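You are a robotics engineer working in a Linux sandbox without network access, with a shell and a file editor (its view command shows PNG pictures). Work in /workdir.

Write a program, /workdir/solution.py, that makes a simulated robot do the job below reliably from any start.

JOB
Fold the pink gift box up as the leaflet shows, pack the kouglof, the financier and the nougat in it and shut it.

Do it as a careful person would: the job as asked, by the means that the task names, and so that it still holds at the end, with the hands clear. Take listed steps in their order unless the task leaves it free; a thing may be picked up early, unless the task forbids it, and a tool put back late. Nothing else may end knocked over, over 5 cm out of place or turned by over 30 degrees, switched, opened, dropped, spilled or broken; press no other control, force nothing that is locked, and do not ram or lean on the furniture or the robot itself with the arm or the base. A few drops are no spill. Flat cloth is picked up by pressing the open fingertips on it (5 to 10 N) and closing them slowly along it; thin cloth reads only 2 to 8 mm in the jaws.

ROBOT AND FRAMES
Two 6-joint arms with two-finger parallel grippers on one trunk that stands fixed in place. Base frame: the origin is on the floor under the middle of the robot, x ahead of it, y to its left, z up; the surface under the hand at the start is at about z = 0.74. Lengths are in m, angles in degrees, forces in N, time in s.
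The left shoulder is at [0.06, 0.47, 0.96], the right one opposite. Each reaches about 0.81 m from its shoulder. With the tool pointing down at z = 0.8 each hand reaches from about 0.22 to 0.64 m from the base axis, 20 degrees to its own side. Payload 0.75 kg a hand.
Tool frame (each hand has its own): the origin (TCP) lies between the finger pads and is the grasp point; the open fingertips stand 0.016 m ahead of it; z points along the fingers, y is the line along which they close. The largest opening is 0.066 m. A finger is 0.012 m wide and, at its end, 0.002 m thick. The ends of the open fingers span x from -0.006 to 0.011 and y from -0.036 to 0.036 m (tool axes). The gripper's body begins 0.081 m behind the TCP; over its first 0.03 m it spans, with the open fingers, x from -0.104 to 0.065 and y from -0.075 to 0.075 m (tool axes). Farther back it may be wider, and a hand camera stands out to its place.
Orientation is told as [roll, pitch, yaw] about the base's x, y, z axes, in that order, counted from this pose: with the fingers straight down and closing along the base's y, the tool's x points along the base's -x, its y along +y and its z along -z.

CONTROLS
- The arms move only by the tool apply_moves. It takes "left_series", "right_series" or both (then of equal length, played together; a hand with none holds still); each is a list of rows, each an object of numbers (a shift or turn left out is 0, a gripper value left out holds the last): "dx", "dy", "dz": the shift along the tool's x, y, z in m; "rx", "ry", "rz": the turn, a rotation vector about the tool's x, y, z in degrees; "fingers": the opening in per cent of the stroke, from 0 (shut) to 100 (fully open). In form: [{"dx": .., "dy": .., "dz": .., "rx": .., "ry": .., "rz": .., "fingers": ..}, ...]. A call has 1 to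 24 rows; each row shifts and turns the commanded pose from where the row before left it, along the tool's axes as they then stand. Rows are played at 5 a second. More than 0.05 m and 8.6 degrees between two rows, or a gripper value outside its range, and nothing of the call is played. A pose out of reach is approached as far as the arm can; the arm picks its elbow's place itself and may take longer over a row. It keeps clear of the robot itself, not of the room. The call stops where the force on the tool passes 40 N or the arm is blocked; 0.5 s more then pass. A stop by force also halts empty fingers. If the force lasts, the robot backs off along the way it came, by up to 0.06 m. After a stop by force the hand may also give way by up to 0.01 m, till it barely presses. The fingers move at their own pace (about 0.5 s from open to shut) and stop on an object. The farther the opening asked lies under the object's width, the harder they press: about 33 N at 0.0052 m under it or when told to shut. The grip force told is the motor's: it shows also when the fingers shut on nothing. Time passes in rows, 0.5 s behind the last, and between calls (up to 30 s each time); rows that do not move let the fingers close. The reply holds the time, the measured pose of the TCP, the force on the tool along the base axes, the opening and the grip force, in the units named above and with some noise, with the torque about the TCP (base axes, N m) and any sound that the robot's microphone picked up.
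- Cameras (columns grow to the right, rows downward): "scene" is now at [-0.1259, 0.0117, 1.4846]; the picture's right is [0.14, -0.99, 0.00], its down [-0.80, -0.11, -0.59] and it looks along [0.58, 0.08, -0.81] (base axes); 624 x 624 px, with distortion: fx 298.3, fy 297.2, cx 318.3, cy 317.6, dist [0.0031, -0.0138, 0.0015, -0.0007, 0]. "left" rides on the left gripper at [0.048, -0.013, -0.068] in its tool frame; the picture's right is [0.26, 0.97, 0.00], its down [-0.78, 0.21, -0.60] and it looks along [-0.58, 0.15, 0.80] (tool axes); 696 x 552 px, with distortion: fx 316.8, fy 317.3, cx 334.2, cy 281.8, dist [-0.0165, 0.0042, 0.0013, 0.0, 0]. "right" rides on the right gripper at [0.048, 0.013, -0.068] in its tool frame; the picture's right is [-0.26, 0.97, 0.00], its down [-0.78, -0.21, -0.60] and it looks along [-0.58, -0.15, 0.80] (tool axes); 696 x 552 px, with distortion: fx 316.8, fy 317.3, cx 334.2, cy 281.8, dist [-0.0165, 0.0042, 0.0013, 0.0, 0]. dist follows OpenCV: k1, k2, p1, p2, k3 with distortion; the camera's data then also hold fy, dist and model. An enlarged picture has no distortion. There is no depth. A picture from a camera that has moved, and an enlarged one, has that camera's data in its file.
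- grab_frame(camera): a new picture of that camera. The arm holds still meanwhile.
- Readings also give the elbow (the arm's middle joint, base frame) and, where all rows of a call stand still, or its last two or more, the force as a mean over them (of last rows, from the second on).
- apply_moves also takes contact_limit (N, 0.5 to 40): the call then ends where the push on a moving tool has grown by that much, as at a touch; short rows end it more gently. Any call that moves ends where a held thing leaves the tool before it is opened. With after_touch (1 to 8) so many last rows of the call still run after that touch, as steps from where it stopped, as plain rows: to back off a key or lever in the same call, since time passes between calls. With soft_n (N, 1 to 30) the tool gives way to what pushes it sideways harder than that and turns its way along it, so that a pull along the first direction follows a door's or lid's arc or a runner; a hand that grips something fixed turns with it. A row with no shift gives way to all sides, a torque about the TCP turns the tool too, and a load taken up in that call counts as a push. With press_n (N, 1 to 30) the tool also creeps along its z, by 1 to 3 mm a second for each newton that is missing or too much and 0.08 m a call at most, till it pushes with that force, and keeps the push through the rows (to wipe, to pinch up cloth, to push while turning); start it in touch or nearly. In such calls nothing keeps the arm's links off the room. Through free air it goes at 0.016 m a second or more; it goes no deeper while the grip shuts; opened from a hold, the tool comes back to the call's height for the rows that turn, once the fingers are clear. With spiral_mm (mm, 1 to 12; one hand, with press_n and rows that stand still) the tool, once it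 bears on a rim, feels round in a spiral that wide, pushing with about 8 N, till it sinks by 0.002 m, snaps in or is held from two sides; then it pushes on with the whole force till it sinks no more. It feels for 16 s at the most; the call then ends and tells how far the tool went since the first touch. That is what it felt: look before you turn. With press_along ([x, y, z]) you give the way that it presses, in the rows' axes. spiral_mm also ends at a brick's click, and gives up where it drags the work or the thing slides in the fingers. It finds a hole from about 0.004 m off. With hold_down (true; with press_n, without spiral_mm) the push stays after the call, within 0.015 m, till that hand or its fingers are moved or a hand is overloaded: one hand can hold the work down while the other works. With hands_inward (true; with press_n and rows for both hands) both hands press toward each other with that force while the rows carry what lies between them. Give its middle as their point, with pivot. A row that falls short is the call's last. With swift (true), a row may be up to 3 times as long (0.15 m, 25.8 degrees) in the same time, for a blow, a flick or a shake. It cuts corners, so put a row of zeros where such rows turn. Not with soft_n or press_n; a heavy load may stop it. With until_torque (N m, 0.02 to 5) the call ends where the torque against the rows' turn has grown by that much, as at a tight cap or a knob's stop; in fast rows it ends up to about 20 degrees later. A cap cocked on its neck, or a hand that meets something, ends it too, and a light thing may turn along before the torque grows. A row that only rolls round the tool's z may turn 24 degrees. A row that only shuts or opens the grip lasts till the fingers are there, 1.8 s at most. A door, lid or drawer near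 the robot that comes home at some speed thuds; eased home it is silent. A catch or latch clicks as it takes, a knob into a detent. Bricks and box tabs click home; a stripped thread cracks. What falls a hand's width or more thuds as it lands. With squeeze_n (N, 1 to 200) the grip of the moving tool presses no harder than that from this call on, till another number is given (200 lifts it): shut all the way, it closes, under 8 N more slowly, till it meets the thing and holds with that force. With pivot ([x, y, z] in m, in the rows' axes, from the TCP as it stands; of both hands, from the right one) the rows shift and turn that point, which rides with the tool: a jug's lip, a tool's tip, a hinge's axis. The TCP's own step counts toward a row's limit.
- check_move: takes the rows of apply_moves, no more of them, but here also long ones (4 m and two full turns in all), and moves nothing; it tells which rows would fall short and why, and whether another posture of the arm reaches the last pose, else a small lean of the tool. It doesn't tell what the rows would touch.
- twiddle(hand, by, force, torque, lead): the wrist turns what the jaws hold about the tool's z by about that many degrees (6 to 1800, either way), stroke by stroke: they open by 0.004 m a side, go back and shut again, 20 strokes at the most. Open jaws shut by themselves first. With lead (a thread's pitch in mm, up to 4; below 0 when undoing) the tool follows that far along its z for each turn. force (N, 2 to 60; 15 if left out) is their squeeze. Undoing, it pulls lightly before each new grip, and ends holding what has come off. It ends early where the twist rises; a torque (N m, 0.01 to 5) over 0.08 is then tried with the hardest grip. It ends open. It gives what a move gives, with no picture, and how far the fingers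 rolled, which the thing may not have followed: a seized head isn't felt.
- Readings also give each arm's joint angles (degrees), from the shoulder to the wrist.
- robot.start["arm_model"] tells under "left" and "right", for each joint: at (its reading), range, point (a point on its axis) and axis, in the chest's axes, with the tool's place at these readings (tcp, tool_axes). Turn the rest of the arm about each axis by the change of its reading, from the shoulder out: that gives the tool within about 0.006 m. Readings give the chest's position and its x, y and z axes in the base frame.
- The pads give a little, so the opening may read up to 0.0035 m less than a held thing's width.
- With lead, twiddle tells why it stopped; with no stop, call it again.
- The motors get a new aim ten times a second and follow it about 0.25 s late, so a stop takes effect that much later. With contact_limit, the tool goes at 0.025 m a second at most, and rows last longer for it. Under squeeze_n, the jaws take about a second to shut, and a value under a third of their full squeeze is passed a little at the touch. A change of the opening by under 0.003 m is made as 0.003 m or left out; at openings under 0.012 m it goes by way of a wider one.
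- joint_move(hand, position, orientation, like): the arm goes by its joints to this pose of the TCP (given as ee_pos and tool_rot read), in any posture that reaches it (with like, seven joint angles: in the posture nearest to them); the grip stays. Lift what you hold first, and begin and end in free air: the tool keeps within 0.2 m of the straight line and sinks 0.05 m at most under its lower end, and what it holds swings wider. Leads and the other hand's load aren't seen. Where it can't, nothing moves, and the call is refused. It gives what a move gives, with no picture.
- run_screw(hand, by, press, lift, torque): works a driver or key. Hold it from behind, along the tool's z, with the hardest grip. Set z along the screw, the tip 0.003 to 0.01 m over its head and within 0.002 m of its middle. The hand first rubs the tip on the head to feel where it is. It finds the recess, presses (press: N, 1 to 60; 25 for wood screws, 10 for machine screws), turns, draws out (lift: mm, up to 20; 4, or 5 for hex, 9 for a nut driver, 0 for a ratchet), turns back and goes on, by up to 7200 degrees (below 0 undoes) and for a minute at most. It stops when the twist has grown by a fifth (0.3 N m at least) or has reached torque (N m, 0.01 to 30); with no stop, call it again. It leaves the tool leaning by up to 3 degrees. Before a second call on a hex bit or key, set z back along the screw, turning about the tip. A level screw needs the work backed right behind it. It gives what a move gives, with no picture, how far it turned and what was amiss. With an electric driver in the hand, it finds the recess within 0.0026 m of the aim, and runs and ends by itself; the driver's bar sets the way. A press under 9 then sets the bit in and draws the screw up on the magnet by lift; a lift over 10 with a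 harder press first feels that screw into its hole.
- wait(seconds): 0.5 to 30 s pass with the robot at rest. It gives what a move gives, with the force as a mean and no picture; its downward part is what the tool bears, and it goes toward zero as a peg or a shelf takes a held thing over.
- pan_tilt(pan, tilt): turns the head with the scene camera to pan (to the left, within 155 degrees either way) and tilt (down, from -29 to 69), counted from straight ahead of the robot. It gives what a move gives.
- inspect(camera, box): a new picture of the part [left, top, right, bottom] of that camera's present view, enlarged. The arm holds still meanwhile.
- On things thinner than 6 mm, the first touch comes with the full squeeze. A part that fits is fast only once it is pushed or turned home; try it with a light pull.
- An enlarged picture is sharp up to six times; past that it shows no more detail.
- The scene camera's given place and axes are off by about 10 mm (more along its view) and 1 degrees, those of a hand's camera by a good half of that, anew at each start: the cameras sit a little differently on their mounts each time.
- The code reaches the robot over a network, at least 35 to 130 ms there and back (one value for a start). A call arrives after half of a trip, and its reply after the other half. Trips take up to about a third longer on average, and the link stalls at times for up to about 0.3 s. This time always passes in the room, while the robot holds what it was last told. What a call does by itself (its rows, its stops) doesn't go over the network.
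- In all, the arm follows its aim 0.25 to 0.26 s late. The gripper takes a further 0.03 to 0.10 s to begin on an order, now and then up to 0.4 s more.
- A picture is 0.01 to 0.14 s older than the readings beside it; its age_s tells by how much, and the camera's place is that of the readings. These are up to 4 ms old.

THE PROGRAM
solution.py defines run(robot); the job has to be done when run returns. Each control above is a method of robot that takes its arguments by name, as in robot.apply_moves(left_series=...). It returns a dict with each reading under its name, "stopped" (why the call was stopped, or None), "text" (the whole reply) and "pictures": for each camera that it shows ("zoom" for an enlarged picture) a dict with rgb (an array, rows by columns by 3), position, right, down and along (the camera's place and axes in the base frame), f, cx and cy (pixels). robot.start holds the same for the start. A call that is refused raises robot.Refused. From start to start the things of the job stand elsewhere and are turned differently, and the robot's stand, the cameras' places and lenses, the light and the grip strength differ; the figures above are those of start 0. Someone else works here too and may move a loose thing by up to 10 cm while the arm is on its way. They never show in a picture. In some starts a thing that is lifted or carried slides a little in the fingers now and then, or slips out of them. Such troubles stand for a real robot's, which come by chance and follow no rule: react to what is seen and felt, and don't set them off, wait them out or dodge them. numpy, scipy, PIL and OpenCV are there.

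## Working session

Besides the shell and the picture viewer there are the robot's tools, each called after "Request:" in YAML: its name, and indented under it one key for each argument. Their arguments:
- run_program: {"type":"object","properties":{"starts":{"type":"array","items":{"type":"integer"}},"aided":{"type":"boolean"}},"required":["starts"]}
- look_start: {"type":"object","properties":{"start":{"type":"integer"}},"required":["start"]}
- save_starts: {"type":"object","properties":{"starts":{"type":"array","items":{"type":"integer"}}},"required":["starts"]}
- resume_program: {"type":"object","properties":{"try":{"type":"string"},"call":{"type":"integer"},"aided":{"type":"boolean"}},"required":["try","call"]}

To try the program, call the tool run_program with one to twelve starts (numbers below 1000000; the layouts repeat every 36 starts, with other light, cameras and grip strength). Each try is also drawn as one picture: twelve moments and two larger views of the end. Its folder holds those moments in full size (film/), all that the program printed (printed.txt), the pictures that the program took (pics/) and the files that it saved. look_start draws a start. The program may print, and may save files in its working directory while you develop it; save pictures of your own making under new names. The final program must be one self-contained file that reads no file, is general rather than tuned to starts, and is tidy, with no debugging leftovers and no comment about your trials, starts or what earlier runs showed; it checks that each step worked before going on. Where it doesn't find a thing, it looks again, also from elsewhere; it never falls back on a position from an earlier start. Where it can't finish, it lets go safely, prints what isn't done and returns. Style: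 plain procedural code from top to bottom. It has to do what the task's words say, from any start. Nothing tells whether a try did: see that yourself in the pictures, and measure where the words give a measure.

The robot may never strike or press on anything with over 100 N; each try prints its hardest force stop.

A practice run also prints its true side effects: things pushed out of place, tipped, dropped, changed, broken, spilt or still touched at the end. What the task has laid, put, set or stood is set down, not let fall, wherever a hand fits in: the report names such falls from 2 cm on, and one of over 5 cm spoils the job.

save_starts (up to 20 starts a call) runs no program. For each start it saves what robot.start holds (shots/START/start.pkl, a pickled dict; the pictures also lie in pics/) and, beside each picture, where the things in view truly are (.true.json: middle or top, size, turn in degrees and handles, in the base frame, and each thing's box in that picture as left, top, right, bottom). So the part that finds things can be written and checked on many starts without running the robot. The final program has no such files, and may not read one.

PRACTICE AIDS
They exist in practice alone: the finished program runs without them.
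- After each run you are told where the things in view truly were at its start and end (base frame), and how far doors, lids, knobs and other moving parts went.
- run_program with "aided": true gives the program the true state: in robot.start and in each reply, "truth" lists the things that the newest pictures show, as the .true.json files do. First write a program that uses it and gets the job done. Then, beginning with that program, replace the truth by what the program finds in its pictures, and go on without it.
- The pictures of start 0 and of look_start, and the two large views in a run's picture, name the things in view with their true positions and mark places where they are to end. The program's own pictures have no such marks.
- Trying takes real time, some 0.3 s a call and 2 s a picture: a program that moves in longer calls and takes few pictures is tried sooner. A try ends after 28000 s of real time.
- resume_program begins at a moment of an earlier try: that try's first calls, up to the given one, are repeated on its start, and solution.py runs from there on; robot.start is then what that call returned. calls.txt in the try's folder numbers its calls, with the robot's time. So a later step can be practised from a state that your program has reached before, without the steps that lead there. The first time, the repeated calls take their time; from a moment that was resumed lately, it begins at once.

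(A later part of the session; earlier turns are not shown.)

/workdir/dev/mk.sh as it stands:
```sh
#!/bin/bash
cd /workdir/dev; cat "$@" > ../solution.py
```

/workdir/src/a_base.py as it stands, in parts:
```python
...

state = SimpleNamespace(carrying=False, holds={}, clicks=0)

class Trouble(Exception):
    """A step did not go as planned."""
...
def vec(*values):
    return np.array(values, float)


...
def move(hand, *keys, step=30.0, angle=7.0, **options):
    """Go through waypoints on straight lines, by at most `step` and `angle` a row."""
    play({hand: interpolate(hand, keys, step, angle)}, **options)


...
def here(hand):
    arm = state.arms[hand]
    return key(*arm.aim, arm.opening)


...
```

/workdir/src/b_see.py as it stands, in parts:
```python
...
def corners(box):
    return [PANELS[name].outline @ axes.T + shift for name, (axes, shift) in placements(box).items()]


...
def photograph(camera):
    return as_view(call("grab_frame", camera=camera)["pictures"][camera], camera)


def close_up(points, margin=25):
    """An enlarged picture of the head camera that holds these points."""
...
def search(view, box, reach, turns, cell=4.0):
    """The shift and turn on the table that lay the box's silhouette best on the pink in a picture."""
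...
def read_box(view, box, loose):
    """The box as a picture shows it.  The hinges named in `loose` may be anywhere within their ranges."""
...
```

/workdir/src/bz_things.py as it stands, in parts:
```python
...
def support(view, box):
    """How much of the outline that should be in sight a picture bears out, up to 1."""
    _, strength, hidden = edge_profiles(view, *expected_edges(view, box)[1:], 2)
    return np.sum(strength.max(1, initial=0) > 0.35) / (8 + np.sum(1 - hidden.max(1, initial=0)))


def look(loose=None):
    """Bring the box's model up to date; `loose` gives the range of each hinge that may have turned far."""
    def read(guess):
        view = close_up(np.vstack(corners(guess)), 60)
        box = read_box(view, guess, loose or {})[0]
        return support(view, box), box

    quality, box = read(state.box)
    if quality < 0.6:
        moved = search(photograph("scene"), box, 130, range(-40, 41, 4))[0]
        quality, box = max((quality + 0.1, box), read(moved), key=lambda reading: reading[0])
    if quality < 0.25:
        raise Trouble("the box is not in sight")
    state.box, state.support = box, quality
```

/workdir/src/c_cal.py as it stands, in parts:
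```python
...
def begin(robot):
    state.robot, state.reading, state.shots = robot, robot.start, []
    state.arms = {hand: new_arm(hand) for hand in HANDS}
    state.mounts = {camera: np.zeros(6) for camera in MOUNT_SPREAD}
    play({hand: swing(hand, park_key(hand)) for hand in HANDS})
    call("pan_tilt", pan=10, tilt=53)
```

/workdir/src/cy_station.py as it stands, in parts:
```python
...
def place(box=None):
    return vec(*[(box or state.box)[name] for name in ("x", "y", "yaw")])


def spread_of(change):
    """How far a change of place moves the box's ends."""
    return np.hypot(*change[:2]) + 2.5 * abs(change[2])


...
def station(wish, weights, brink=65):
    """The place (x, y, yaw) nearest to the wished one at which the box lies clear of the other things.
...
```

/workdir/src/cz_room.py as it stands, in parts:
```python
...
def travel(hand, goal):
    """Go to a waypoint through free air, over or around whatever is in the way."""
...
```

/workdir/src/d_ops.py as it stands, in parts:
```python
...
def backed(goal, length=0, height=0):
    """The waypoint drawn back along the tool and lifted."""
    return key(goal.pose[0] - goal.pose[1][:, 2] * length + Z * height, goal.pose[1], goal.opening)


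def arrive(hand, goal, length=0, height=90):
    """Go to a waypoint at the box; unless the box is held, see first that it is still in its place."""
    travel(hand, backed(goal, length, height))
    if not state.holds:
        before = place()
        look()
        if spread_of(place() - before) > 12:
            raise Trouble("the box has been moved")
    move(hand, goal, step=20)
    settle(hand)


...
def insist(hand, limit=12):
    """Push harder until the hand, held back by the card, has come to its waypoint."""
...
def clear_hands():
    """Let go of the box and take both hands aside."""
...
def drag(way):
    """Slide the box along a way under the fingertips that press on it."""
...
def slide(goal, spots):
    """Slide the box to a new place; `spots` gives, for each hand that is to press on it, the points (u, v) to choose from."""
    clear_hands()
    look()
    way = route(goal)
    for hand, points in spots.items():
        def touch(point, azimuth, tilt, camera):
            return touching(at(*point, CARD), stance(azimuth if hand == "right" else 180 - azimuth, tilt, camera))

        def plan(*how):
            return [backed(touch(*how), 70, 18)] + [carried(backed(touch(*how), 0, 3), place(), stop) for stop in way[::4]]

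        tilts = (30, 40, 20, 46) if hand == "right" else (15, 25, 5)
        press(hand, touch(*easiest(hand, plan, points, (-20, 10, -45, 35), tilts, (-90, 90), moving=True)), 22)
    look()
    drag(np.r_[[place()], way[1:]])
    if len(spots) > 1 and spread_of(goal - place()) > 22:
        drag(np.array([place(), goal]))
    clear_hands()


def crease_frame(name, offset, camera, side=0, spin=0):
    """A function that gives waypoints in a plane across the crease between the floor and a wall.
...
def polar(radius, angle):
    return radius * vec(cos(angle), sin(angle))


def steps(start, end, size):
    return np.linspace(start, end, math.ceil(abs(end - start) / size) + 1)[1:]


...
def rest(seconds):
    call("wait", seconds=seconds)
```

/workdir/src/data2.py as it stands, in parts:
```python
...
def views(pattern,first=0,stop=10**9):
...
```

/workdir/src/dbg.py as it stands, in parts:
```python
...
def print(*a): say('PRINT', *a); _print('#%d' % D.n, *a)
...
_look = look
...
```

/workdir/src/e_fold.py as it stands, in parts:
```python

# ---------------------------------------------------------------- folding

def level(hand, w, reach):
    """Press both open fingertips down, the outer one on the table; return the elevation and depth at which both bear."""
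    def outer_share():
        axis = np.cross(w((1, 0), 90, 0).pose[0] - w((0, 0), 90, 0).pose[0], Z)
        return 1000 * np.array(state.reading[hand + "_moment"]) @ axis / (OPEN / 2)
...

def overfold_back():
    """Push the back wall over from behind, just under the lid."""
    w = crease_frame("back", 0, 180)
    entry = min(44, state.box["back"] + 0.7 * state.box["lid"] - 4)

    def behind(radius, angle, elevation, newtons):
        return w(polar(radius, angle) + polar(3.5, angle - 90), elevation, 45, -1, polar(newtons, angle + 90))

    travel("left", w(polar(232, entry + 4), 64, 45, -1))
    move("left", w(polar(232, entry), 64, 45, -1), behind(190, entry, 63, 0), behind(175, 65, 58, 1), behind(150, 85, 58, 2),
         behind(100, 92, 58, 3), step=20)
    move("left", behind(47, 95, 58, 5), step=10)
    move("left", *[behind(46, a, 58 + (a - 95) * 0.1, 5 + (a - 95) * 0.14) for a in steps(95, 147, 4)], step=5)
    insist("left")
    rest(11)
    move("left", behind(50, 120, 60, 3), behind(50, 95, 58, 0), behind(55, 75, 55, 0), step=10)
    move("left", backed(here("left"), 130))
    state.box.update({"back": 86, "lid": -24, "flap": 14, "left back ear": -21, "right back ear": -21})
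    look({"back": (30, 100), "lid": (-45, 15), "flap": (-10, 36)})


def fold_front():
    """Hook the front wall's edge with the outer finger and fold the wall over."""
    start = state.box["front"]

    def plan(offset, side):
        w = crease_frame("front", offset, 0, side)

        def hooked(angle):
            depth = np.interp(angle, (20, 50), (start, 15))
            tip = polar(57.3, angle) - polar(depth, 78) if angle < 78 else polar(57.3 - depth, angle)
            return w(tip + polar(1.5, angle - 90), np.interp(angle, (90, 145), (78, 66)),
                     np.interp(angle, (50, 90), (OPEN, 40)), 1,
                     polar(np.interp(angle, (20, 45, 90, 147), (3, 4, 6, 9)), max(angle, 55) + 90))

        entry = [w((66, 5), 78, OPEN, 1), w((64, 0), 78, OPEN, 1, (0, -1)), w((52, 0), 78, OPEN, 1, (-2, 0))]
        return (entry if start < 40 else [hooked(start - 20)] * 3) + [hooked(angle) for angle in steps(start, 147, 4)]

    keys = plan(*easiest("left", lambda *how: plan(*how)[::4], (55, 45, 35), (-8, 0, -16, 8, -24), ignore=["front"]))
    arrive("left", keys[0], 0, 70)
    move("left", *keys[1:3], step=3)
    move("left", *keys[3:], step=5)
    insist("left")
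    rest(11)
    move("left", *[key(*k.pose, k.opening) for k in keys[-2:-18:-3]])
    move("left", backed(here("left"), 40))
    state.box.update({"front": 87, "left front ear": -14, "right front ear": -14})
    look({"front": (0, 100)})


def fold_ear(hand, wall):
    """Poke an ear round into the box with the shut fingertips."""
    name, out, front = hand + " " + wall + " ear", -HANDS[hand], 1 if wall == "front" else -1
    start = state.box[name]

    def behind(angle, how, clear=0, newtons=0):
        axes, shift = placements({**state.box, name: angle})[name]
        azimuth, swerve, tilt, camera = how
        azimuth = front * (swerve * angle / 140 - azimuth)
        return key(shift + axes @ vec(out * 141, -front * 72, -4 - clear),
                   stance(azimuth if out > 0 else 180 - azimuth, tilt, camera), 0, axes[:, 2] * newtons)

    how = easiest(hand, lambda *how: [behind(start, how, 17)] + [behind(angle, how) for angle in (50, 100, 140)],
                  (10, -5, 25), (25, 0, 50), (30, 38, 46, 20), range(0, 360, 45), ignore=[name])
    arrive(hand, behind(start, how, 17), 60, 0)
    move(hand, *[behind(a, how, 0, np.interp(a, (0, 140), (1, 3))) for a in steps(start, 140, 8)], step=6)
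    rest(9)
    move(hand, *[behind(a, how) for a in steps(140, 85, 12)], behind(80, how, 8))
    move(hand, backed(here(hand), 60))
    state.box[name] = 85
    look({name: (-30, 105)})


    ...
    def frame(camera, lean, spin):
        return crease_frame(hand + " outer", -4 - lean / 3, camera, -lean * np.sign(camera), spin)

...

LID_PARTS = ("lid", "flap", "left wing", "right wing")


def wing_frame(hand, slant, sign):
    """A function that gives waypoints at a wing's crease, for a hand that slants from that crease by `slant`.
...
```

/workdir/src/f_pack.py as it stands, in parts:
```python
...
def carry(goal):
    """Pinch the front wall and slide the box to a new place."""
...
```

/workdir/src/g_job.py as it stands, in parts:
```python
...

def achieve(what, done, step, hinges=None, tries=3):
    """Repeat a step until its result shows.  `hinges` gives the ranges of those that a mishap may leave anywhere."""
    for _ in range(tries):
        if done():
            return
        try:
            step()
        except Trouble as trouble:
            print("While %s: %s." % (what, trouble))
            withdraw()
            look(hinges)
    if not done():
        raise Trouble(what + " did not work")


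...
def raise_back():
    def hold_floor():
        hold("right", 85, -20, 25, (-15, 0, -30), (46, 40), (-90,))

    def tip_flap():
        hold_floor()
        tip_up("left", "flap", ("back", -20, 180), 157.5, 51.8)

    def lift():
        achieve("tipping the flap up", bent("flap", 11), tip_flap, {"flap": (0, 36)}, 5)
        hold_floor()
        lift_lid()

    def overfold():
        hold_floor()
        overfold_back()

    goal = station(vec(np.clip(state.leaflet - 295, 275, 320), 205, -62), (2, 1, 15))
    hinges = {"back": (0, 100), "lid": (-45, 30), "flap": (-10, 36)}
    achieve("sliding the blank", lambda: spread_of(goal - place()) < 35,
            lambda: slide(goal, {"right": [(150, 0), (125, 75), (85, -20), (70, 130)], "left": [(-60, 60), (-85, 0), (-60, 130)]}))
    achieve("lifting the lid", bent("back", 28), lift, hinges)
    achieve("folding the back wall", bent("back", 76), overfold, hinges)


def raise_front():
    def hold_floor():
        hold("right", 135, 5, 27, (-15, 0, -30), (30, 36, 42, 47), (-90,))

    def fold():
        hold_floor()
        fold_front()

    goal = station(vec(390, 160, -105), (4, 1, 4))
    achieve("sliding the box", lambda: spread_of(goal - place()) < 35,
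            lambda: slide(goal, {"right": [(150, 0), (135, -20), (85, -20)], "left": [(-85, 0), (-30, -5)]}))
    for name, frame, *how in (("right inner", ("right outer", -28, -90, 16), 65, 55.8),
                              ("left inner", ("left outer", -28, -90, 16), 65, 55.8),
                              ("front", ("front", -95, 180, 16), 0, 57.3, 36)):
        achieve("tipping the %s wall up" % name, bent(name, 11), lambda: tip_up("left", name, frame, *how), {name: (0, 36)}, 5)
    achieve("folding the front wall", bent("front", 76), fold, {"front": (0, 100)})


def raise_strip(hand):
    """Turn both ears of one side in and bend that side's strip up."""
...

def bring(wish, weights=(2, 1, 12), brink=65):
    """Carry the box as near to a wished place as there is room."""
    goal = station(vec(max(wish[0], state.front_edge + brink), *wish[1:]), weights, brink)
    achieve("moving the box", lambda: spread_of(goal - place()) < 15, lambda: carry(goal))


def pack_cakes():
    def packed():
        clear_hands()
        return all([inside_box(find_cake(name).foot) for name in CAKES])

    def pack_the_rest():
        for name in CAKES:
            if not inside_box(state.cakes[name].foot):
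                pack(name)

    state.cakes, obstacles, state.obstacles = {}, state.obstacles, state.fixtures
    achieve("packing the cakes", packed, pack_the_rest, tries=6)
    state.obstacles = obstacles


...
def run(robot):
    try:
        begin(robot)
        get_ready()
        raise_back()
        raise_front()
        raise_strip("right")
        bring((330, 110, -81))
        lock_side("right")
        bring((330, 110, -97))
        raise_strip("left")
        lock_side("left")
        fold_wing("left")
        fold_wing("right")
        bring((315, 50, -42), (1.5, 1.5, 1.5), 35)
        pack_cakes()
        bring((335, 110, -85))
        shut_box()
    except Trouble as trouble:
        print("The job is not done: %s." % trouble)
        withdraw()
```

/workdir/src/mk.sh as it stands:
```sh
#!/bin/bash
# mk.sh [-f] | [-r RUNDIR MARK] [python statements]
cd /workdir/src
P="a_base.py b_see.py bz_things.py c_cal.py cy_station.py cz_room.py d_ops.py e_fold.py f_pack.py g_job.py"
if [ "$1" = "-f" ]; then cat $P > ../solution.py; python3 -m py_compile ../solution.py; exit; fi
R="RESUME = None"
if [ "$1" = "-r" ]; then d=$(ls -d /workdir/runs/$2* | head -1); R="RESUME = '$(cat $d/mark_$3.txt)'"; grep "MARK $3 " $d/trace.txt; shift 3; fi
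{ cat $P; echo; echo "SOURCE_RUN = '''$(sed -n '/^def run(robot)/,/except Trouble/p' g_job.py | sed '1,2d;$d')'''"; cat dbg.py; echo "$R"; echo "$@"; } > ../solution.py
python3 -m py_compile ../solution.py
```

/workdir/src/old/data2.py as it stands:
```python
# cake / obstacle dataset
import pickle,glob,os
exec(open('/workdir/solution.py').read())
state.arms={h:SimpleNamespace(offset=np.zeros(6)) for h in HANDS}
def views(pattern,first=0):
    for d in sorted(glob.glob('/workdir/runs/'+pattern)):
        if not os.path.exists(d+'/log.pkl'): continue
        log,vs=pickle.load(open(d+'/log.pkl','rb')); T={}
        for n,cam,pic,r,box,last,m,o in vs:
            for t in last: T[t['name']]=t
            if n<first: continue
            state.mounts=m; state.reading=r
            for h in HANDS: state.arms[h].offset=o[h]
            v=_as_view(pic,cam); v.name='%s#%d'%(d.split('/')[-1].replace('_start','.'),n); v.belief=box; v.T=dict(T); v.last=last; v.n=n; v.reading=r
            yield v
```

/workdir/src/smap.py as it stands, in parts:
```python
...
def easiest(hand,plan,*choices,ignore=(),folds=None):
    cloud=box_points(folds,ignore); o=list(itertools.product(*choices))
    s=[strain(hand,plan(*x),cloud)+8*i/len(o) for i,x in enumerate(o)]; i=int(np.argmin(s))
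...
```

```bash
cd /workdir/src; cat dry.py smap.py lay.py; ls ../runs/070_start3; nproc; free -g; df -h /workdir | tail -1
```

```text
# kinematic dry run of ../solution.py over layouts.  usage: dry.py "starts"
import sys,os,json,glob
os.chdir('/tmp'); exec(open('/workdir/solution.py').read())
def layout(s):
    T={}
    for f in glob.glob('/workdir/shots/%d/pics/*.true.json'%s):
        for t in json.load(open(f))['things']: T[t['name']]=t
    return T
SLATE={0:(435,670),1:(485,470),2:(435,450),3:(485,620),4:(435,520),5:(535,520),6:(435,490),7:(385,520),8:(535,550),9:(435,620),10:(385,520),11:(485,620),12:(435,520),13:(535,670),14:(435,570),15:(435,620),16:(485,670),17:(385,520),18:(435,670),19:(435,670)}
def fplay(paths,**o):
    for h,rows in paths.items():
        for r in rows:
            if not reachable(h,r.pose): raise Trouble('%s unreachable %s in %s q %s'%(h,np.round(r.pose[0]),D.stack,np.round(inverse(h,r.pose))))
        a=state.arms[h]; a.aim,a.push,a.opening=r.pose,r.push,r.opening
        if D.stack and _inspect.stack(0)[2].function=='move':
            m=np.min([margins(h,k,None,22) for k in rows[::2]],axis=0); bad=' '.join('%s %.0f'%(n,v) for n,v in zip(MN,m) if v<1 and n!='table')
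            if bad: say('    move',h[0],_inspect.stack(0)[3].function,bad)
_play=fplay; nop=lambda *a,**k:None
actual=lambda h:state.arms[h].aim; force=lambda h:-state.arms[h].push; settle=insist=look=_rest=nop; D.dry=True
gap=lambda h:{'pack':50}.get(D.stack[-1] if D.stack else '',3)
def lean(h,n,drop=0): move(h,key(state.arms[h].aim[0]-Z*drop,state.arms[h].aim[1],None,Z*(2-n)))
def level(h,w,r): arrive(h,w((r,8),86,OPEN,1)); return 87,0
_sc=scoop
def scoop(*a):
    global gap
    g=gap; gap=lambda h:60
    try:_sc(*a)
    finally: gap=g
_ch=click_home
def click_home(h): _ch(h); state.clicks+=1
def begin(r): state.arms={h:SimpleNamespace(offset=np.zeros(6),aim=park_key(h).pose,opening=OPEN,push=np.zeros(3)) for h in HANDS}; state.holds={}; state.carrying=False; state.reading={}
def calibrate(h):
    if h=='left': b=T['pink gift box']; state.box=flat_box(b['centre'][0]*1000,b['centre'][1]*1000,b['yaw'])
    survey_poses(h,8)
def survey_table():
    f=T['financier']; c=vec(*f['centre'][:2],0)*1000+Z*745; sx,sy=SLATE[S]
    state.dish=np.r_[filled(c,118,270,f['yaw']),filled(c+20*Z,64,216,f['yaw'])]; state.leaflet=sx+190
    state.fixtures=np.r_[filled(vec(sx,sy-52,745),310,84,0),[(state.leaflet+.2*z,y,TABLE+z) for y in range(sy-680,sy-200,15) for z in range(0,281,20)]]; state.obstacles=np.r_[state.fixtures,state.dish]
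def find_cake(n):
    return state.cakes.setdefault(n,SimpleNamespace(foot=vec(*T[n]['centre'][:2],0)*1000+Z*DISH_TOP,yaw=T[n]['yaw']))
def hover_over(n):
    a,b=plan_cake(n); c=box_points(); note('right','take tilt %.0f'%np.degrees(np.arccos(-a.pose[1][2,2])),[a],c,12,5); note('right','give',[b],c,12,3); travel('right',backed(a,0,50)); return a,b
print=lambda *a:say('PRINT',*a)
for S in eval(sys.argv[1]):
    T=layout(S)
    if 'slate platter' in T: SLATE[S]=tuple(int(round(x*1000)) for x in T['slate platter']['centre'][:2])
    D.lines=[]; D.stack=[]; t0=time.time(); run(None); out=[]; op=''
    for l in D.lines:
        l=' '.join(l.split()[1:]); w=l.split()[0]
        if w in('slide','carry'): out.append(w[0]+l[l.index('['):].replace('.','').replace(' ',',')); op=w
        elif w in('plan','move') or w=='PRINT' and 'END' not in l:
            x='%s:%s'%(op,l.replace('plan ','') if os.environ.get('V') or w!='plan' else l.split()[1]+('T' if 'travel' in l else '')+l.split('|')[1])
            if x not in out: out.append(x)
        elif w not in('pressed','grip','==','PRINT'): op=l.replace('left','l').replace('right','r').replace(' ','.')
    _print(S,*out,'(%.0fs)'%(time.time()-t0),sep=' ; ',flush=True)
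# strain map of an op over box poses. usage: smap.py "op call;..." xs ys yaws ["folds dict"]
import sys,os
os.chdir('/tmp'); exec(open('/workdir/solution.py').read()); print=_print
class Done(Exception): pass
def easiest(hand,plan,*choices,ignore=(),folds=None):
    cloud=box_points(folds,ignore); o=list(itertools.product(*choices))
    s=[strain(hand,plan(*x),cloud)+8*i/len(o) for i,x in enumerate(o)]; i=int(np.argmin(s))
    m=np.min([margins(hand,k,cloud,22) for k in plan(*o[i])],axis=0); j=int(np.argmin(m))
    raise Done('%s%s%.0f%s'%('!'*bool(s[i]>1000),MN[j],m[j],str(o[i]).replace(' ','') if os.environ.get('V') else ''))
D.dry=True
state.arms={h:SimpleNamespace(offset=np.zeros(6),aim=park_key(h).pose) for h in HANDS}; state.obstacles=np.array([[2000,0,0.]])
TRAY=dict(front=89,back=89,lid=-25,flap=14,**{s+p:a for s in HANDS for p,a in((' outer',90),(' top',88),(' inner',92),(' front ear',89),(' back ear',89))})
xs,ys,ws=[eval(a) for a in sys.argv[2:5]]; F=eval(sys.argv[5]) if len(sys.argv)>5 else TRAY
for op in sys.argv[1].split(';'):
  print(op,ws)
  for x in xs:
    for y in ys:
        r=[]
        for w in ws:
            state.box={**flat_box(x,y,w),**F}
            try: exec(op)
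            except Done as e: r.append(str(e))
        print('  ',x,y,*['%-7s'%s for s in r])
import json,glob,pickle
exec(open('/workdir/src/chk.py').read())
LAY={}
for s in range(20):
    T={}
    for f in glob.glob('/workdir/shots/%d/pics/*.true.json'%s):
        for t in json.load(open(f))['things']: T[t['name']]=t
    b=T['pink gift box']; f=T['financier']; c=np.array(f['centre'][:2])*1000
    k,n=[np.array(T[x]['centre'][:2])*1000 for x in('kouglof','nougat')]; a=unit(k-n); w=vec(-a[1],a[0])
    LAY[s]=dict(box=(b['centre'][0]*1000,b['centre'][1]*1000,b['yaw']),dish=np.array([c+i*130*a+j*55*w for i,j in((1,1),(1,-1),(-1,-1),(-1,1))]),cakes=[k,c,n],yaw=f['yaw'])
def clear(box,dish):
    P=np.concatenate([np.linspace(p,q,30) for p,q in zip(dish,np.roll(dish,-1,0))]); P=np.c_[P,np.full(len(P),TABLE+1.5)]; pl=placements(box)
    return min(to_panel(P,box,n,pl) for n in PANELS if abs(pl[n][0][2,2])>.9)
if __name__=='__main__':
  for s,L in LAY.items():
    r=[]
    for x,yaw in((385,-90),(340,-90),(385,-105),(325,-64)):
        b={**flat_box(x,0,yaw),'back':0 if yaw==-64 else 90}
        y=300
        while y>0 and clear({**b,'y':y},L['dish'])>15: y-=10
        r.append(y+10)
    print(s,np.round(L['box']),'dish',np.round(L['cakes'][1]),'%4.0f'%L['yaw'],'min y',r,'cake dist',[round(np.linalg.norm(c-(60,-470))) for c in L['cakes']])
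calls.txt
film
film.png
log00.pkl
log01.pkl
log02.pkl
mark_c104.txt
mark_c126.txt
mark_c130.txt
mark_c146.txt
mark_c149.txt
mark_c164.txt
mark_c167.txt
mark_c173.txt
mark_c2.txt
mark_c24.txt
mark_c45.txt
mark_c77.txt
mark_end.txt
mark_s1.txt
mark_s2.txt
pics
printed.txt
solution.py
trace.txt
2
               total        used        free      shared  buff/cache   available
Mem:               3           0           3           0           0           3
Swap:              0           0           0
/dev/vda        252G  2.7G   79G   4% /
```

```bash
cd /workdir/src; ./mk.sh; F="dict(front=87,back=86,lid=-24,flap=14,**{'right inner':20,'left inner':20,'right front ear':-10,'left front ear':-10,'right back ear':-25,'left back ear':-25})"
(python3 smap.py "fold_ear('right','front');fold_ear('right','back')" "(300,330,360,390)" "(160,240)" "(-75,-90,-105,-120)" "$F" > /tmp/m1.txt &
python3 smap.py "raise_side('right');fold_front()" "(300,330,360,390)" "(160,240)" "(-75,-90,-105,-120)" "{**$F,'front':20}" > /tmp/m2.txt; wait); cat /tmp/m1.txt /tmp/m2.txt; python3 lay.py
```

```text
fold_ear('right','front') (-75, -90, -105, -120)
   300 160 box15   plat10  !plat-22 !plat-32
   300 240 q212    plat8   !plat-22 !plat-40
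   330 160 box16   box12   plat-5  !plat-22
   330 240 box8    plat8   plat-9  !plat-26
   360 160 q215    box18   plat10  plat-5 
   360 240 box7    box13   plat8   !plat-24
   390 160 q215    q217    box14   plat3  
   390 240 q22     box8    box10   plat-16
fold_ear('right','back') (-75, -90, -105, -120)
   300 160 q57     box5    box3    box-10 
   300 240 !q2-12  box5    box4    box-10 
   330 160 q27     q59     box3    box-4  
   330 240 !q3-208 box5    q29     box3   
   360 160 q20     box10   box3    box1   
   360 240 !q3-208 box5    box4    box3   
   390 160 !q2-27  box5    q58     box4   
   390 240 !q3-208 !q2-5   q58     box3   
raise_side('right') (-75, -90, -105, -120)
   300 160 q524    q521    box14   !plat-26
   300 240 q619    q520    box14   !plat-26
   330 160 q528    q615    box14   !plat-23
   330 240 q618    plat20  plat15  !plat-23
   360 160 other28 q516    q516    plat5  
   360 240 q617    q525    q522    plat5  
   390 160 other28 q520    q518    box14  
   390 240 q620    q227    plat15  plat18 
fold_front() (-75, -90, -105, -120)
   300 160 !plat-8 !plat-9 !plat-20 !plat-20
   300 240 !plat-8 !plat-9 !plat-28 !plat-19
   330 160 !q6-8   !plat-8 plat-8  plat-3 
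   330 240 !q6-7   !plat-8 plat-8  plat-3 
   360 160 !q6-7   q60     plat3   plat16 
   360 240 !q6-8   !plat2  plat3   plat16 
   390 160 !q6-6   q512    q516    q518   
   390 240 !q5-2   q68     plat14  q522   
0 [ 347.  216. -121.] dish [ 365. -113.]  116 min y [230, 210, 210, 210] cake dist [544, 470, 398]
1 [319. 148. -77.] dish [ 410. -235.]  110 min y [80, 70, 60, 60] cake dist [500, 422, 345]
2 [326. 110. -89.] dish [ 513. -229.]   97 min y [70, 60, 60, 60] cake dist [588, 513, 438]
3 [305. 180. -99.] dish [462. -85.]  -81 min y [220, 210, 210, 210] cake dist [493, 557, 624]
4 [347. 188. -55.] dish [ 404. -231.]  -92 min y [80, 80, 80, 70] cake dist [358, 419, 485]
5 [388. 157. -80.] dish [ 554. -155.]   98 min y [130, 10, 30, 120] cake dist [659, 586, 514]
6 [376. 142. -71.] dish [ 412. -244.]   97 min y [60, 60, 60, 60] cake dist [492, 418, 348]
7 [ 244.  147. -112.] dish [ 360. -209.]  107 min y [120, 110, 110, 100] cake dist [471, 398, 326]
8 [377. 146. -91.] dish [ 510. -178.]  110 min y [100, 90, 90, 80] cake dist [615, 536, 459]
9 [247. 174. -94.] dish [ 463. -121.]  -92 min y [190, 190, 190, 180] cake dist [478, 533, 594]
10 [218.  32. -80.] dish [ 420. -259.]   64 min y [90, 100, 90, 70] cake dist [466, 417, 379]
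11 [318. 246. -98.] dish [ 548. -138.]   14 min y [10, 10, 10, 190] cake dist [568, 590, 622]
12 [285.  36. -77.] dish [ 515. -241.]    7 min y [130, 10, 10, 100] cake dist [488, 509, 541]
13 [455. 234. -52.] dish [502. -99.]   65 min y [260, 230, 200, 240] cake dist [615, 577, 549]
14 [346. 164. -97.] dish [ 531. -146.]   -2 min y [10, 10, 10, 190] cake dist [529, 572, 623]
15 [313. 247. -62.] dish [439. -88.]  -84 min y [220, 210, 210, 210] cake dist [478, 538, 602]
16 [381. 310. -92.] dish [396. -99.]   70 min y [230, 250, 230, 210] cake dist [536, 501, 476]
17 [ 264.  135. -117.] dish [ 349. -213.]  116 min y [140, 120, 110, 120] cake dist [464, 387, 310]
18 [ 353.  270. -114.] dish [412. -77.]  -97 min y [240, 240, 240, 230] cake dist [486, 528, 578]
19 [ 295.  251. -100.] dish [ 398. -114.]   53 min y [250, 260, 260, 220] cake dist [505, 491, 488]
```

```bash
cd /workdir/src; python3 - <<'E'
import re
s=open('e_fold.py').read()
a=s.index('def overfold_back'); b=s.index('def fold_front')
s=s[:a]+'''def overfold_back():
    """Reach in behind the lid, down to the back wall, and push that wall over."""
    w, back = crease_frame("back", 0, 180), max(state.box["back"], 46)
    entry = min(48, state.box["back"] + 0.7 * state.box["lid"] - 4)

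    def behind(radius, angle, elevation, newtons=0, frame=w):
        return frame(polar(radius, angle) + polar(3.5, angle - 90), elevation, 45, -1, polar(newtons, angle + 90))

    def plan(offset, elevation):
        aside = crease_frame("back", offset, 180)
        return [behind(228, entry + 4, elevation + 2, 0, aside), behind(226, entry, elevation, 0, aside),
                behind(192, entry, elevation - 2, 0, aside), behind(165, 62, 60, 1), behind(135, 74, 56, 2)]

    keys = plan(*easiest("left", plan, (0, -30), (64, 70, 76), ignore=LID_PARTS))
    travel("left", keys[0])
    move("left", *keys[1:], behind(110, 78, 52, 2), w(polar(57.8, back) + (9, 28), 52, 40, -1), step=20)
    move("left", w(polar(57.8, back) + (5, 5), 52, 40, -1), behind(47, back + 10, 54, 3), step=6)
    move("left", *[behind(46, a, np.interp(a, (60, 95, 147), (55, 58, 63)), np.interp(a, (60, 95, 147), (4, 5, 12)))
                   for a in steps(back + 10, 147, 5)], step=5)
    insist("left")
    rest(11)
    move("left", behind(50, 120, 60, 3), behind(50, 95, 58), behind(55, 75, 55), step=10)
    move("left", backed(here("left"), 130))
    state.box.update({"back": 86, "lid": -24, "flap": 14, "left back ear": -21, "right back ear": -21})
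    look({"back": (30, 100), "lid": (-45, 15), "flap": (-10, 36), "left back ear": (-45, 0), "right back ear": (-45, 0)})


'''+s[b:]
s=s.replace('''LID_PARTS = ("lid", "flap", "left wing", "right wing")


''','')
s=s.replace('''# ---------------------------------------------------------------- folding

''','''# ---------------------------------------------------------------- folding

LID_PARTS = ("lid", "flap", "left wing", "right wing")


''')
s=s.replace('''    state.box[name] = 85
    look({name: (-30, 105)})''','''    state.box[name] = 85
    look({wall: (55, 100), name: (-30, 115)})''')
open('e_fold.py','w').write(s)

s=open('g_job.py').read()
s=s.replace('''def achieve(what, done, step, hinges=None, tries=3):''','''def keep_place():
    """Bring the box to the place chosen for the present work, unless it is there or its lid is down."""
    for _ in range(3):
        walled = state.box["front"] > 60
        if state.station is None or state.box["lid"] > 35 or spread_of(state.station - place()) < (20 if walled else 33):
            return
        if walled:
            carry(state.station)
        elif state.box["back"] > 15:
            slide(state.station, {"right": [(150, 0), (135, -20), (85, -20)], "left": [(-85, 0), (-30, -5)]})
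        else:
            slide(state.station, {"right": [(150, 0), (125, 75), (85, -20), (70, 130)], "left": [(-60, 60), (-85, 0), (-60, 130)]})


def work_at(wish, weights=(2, 1, 12), brink=65):
    """Choose the box's place for the next steps, as near to a wished one as there is room."""
    state.station = station(vec(max(wish[0], min(state.front_edge + brink, 400)), *wish[1:]), weights, brink)


def achieve(what, done, step, hinges=None, tries=3):''')
s=s.replace('''        try:
            step()
        except Trouble as trouble:
            print("While''','''        try:
            keep_place()
            step()
        except Trouble as trouble:
            print("While''')
s=s.replace('''    goal = station(vec(np.clip(state.leaflet - 295, 275, 320), 205, -62), (2, 1, 15))
''','''    state.station = station(vec(np.clip(state.leaflet - 295, 275, 310), 205, -62), (2, 1, 15))
''')
s=s.replace('''    achieve("sliding the blank", lambda: spread_of(goal - place()) < 35,
            lambda: slide(goal, {"right": [(150, 0), (125, 75), (85, -20), (70, 130)], "left": [(-60, 60), (-85, 0), (-60, 130)]}))
''','')
s=s.replace('''    goal = station(vec(390, 160, -105), (4, 1, 4))
    achieve("sliding the box", lambda: spread_of(goal - place()) < 35,
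            lambda: slide(goal, {"right": [(150, 0), (135, -20), (85, -20)], "left": [(-85, 0), (-30, -5)]}))
''','''    state.station = station(vec(380, 160, -107), (4, 1, 4))
''')
a=s.index('def bring'); b=s.index('def pack_cakes')
s=s[:a]+s[b:]
s=s.replace('''        raise_strip("right")
        bring((330, 110, -81))''','''        work_at((365, 140, -93))
        raise_strip("right")
        work_at((330, 110, -81))''').replace('bring(','work_at(')
open('g_job.py','w').write(s)
s=open('a_base.py').read()
s=s.replace("holds={}, clicks=0)","holds={}, clicks=0, station=None)")
open('a_base.py','w').write(s)
s=open('d_ops.py').read()
s=s.replace('''        drag(np.array([place(), goal]))
    clear_hands()
''','''        drag(np.array([place(), goal]))
    clear_hands()
    look()
''').replace("if spread_of(place() - before) > 12:","if spread_of(place() - before) > 10:")
open('d_ops.py','w').write(s)
s=open('bz_things.py').read()
a=s.index('def look(')
s=s[:a]+'''def look(loose=None):
    """Bring the box's model up to date; `loose` gives the range of each hinge that may have turned far."""
    def read(*guesses):
        view = close_up(np.vstack([outline for guess in guesses for outline in corners(guess)]), 60)
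        boxes = [read_box(view, guess, loose or {})[0] for guess in guesses]
        quality, box = max(((support(view, box), box) for box in boxes), key=lambda reading: reading[0])
        again = read_box(view, box, loose or {})[0] if quality < 0.75 else box
        return max((quality, box), (support(view, again) - 0.03, again), key=lambda reading: reading[0])

    quality, box = read(state.box)
    if quality < 0.65:
        overview = photograph("scene")
        moved = [search(overview, guess, 130, range(-40, 41, 4))[0] for guess in (state.box, box)]
        quality, box = max((quality + 0.05, box), read(*moved), key=lambda reading: reading[0])
    if quality < 0.25:
        raise Trouble("the box is not in sight")
    state.box, state.support = box, quality
'''
open('bz_things.py','w').write(s)
E
cat data2.py off.py; ./mk.sh
python3 smap.py "overfold_back()" "(280,310,330,350)" "(205,240)" "(-55,-62,-70,-77)" "dict(back=48,lid=5,flap=10)"
```

```text
# logged pictures with truth
import pickle,glob,os
exec(open('/workdir/solution.py').read()); print=_print
state.arms={h:SimpleNamespace(offset=np.zeros(6)) for h in HANDS}
def views(pattern,first=0,stop=10**9):
    for d in sorted(glob.glob('/workdir/runs/'+pattern)):
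        T={}; tb=None
        for f in sorted(glob.glob(d+'/log*.pkl')):
            for n,cam,pic,r,box,last,m,o in pickle.load(open(f,'rb'))[1]:
                for t in last: T[t['name']]=t
                if box: tb=truth_box(last,tb or box); tb.pop('tilt',0)
                if not first<=n<=stop: continue
                if pic['rgb'].ndim<3: pic={**pic,'rgb':cv2.imdecode(pic['rgb'],1)[...,::-1]}
                state.mounts=m; state.reading=r
                for h in HANDS: state.arms[h].offset=o[h]
                v=_as_view(pic,cam); v.name='%s#%d'%(d.split('/')[-1].replace('_start','.'),n); v.belief=box; v.T=dict(T); v.last=last; v.n=n; v.reading=r; v.truth=tb; v.raw=pic['rgb']
                yield v
import sys,glob
src=open('/workdir/solution.py').read(); exec(src)
def load(run):
    d=sorted(glob.glob('/workdir/runs/%s*'%run))[0]; return pickle.load(open(d+'/log.pkl','rb'))
overfold_back() (-55, -62, -70, -77)
   280 205 other28 q527    q521    q514   
   280 240 other28 q527    q522    q517   
   310 205 q528    q522    q521    q522   
   310 240 q527    q522    q515    q517   
   330 205 q524    q517    q514    q515   
   330 240 q524    q517    q517    q519   
   350 205 q519    q518    q516    q511   
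   350 240 q519    q519    q520    q514   
```

```bash
cd /workdir/src; cat > /tmp/t1.py <<'E'
exec(open('/workdir/src/data2.py').read())
H={"back": (0, 100), "lid": (-45, 30), "flap": (-10, 36)}
for pat,a,b in (('070_start3',131,138),('070_start3',150,155),('070_start10',0,999)):
    V=list(views(pat,a,b))
    for i,v in enumerate(V):
        if v.camera=='scene' and v.focal[0]<400 and i>0 and i+1<len(V) and v.n>60:
            q=[V[i-1],V[i+1]]
            close_up=lambda *a:q.pop(0); photograph=lambda c:v
            state.box=dict(V[i-1].belief); t0=time.time(); _look(H)
            f=lambda b:' '.join('%.0f'%b[k] for k in('x','y','yaw','back','lid','flap'))
            print(v.name,f(V[i-1].belief),'->',f(state.box),'q %.2f'%state.support,'true',f(V[i+1].truth),'%.1fs'%(time.time()-t0))
E
python3 /tmp/t1.py; python3 dry.py "(0,3,8,10,13,16)"
```

```text
070.3#137 316 209 -65 49 3 9 -> 273 188 -54 55 24 14 q 0.94 true 272 189 -54 52 28 12 2.8s
070.10#130 273 183 -59 44 10 10 -> 221 157 -48 49 25 6 q 0.94 true 221 158 -48 46 30 3 2.9s
070.10#168 217 152 -52 30 78 -19 -> 219 152 -54 30 -52 -10 q 0.53 true 219 154 -54 30 84 -23 3.7s
0 ; s[310,205,-62] ; slide:r q2 4 ; s[,380,190,-112] ; c[355,210,-93] ; c[330,120,-81] ; c[330,110,-97] ; c[305,70,-52] ; pack.financier:r plat 0 ; pack.financier:move r pack plat 0 ; c[335,110,-85] ; (23s)
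3 ; s[310,205,-62] ; s[,380,200,-112] ; c[365,210,-93] ; c[330,110,-81] ; c[330,110,-97] ; c[315,80,-32] ; c[335,110,-85] ; (25s)
8 ; s[310,205,-62] ; s[,380,160,-107] ; c[365,140,-93] ; c[331,110,-81] ; c[331,110,-97] ; c[315,50,-42] ; c[335,110,-85] ; (23s)
10 ; s[280,195,-62] ; s[,380,160,-107] ; c[365,140,-93] ; c[330,110,-81] ; c[330,110,-97] ; c[315,50,-42] ; c[335,110,-85] ; (25s)
13 ; s[335,110,-85] ; slide:r q1 -30 q2 -200 q3 -208 q4 -35 q5 -204 q6 -28 ; slide:PRINT While drawing the blank nearer: the right arm does not reach [558. 83. 823.]. ; s[335,110,-85] ; s[335,110,-85] ; withdraw:PRINT NOT DONE stage 1 drawing the blank nearer did not work ; (2s)
16 ; s[335,110,-85] ; slide:r things -11 ; slide:move r clear_hands things -10 ; s[310,250,-92] ; s[310,215,-62] ; s[,380,240,-107] ; c[385,230,-93] ; c[334,160,-81] ; c[334,130,-97] ; c[315,80,-27] ; pack.nougat:r box -1 ; c[335,130,-85] ; (26s)
```

```bash
cd /workdir/src; sed -i 's/^state = SimpleNamespace(carrying=False, holds={}, clicks=0, station=None)/state = SimpleNamespace()/' a_base.py
sed -i 's/^    state.robot, state.reading, state.shots = robot, robot.start, \[\]/&\n    state.carrying, state.holds, state.clicks, state.station = False, {}, 0, None/' c_cal.py
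sed -i 's/state.holds={}; state.carrying=False; state.reading={}/state.holds={}; state.carrying=False; state.reading={}; state.clicks=0; state.station=None/' dry.py
sed -i 's/^D.dry=True/D.dry=True; state.carrying=False/' smap.py
sed -i 's/hinges = {"back": (0, 100), "lid": (-45, 30), "flap": (-10, 36)}/hinges = {"back": (0, 100), "lid": (-45, 90), "flap": (-25, 36)}/' g_job.py
./mk.sh; python3 dry.py "(13,16)"; ./mk.sh "D.cheat=True; D.trace={'overfold_back','roll_over','crease_top','shut_lid'}"
```

```text
13 ; s[310,230,-52] ; s[310,245,-62] ; s[,380,180,-112] ; c[345,180,-98] ; fold_ear.r.back:r box 5 ; c[353,150,-81] ; c[343,120,-97] ; c[315,100,-42] ; c[343,130,-85] ; (26s)
16 ; s[310,250,-92] ; s[310,215,-62] ; s[,380,240,-107] ; c[385,230,-93] ; c[334,160,-81] ; c[334,130,-97] ; c[315,80,-27] ; pack.nougat:r box -1 ; c[335,130,-85] ; (25s)
```

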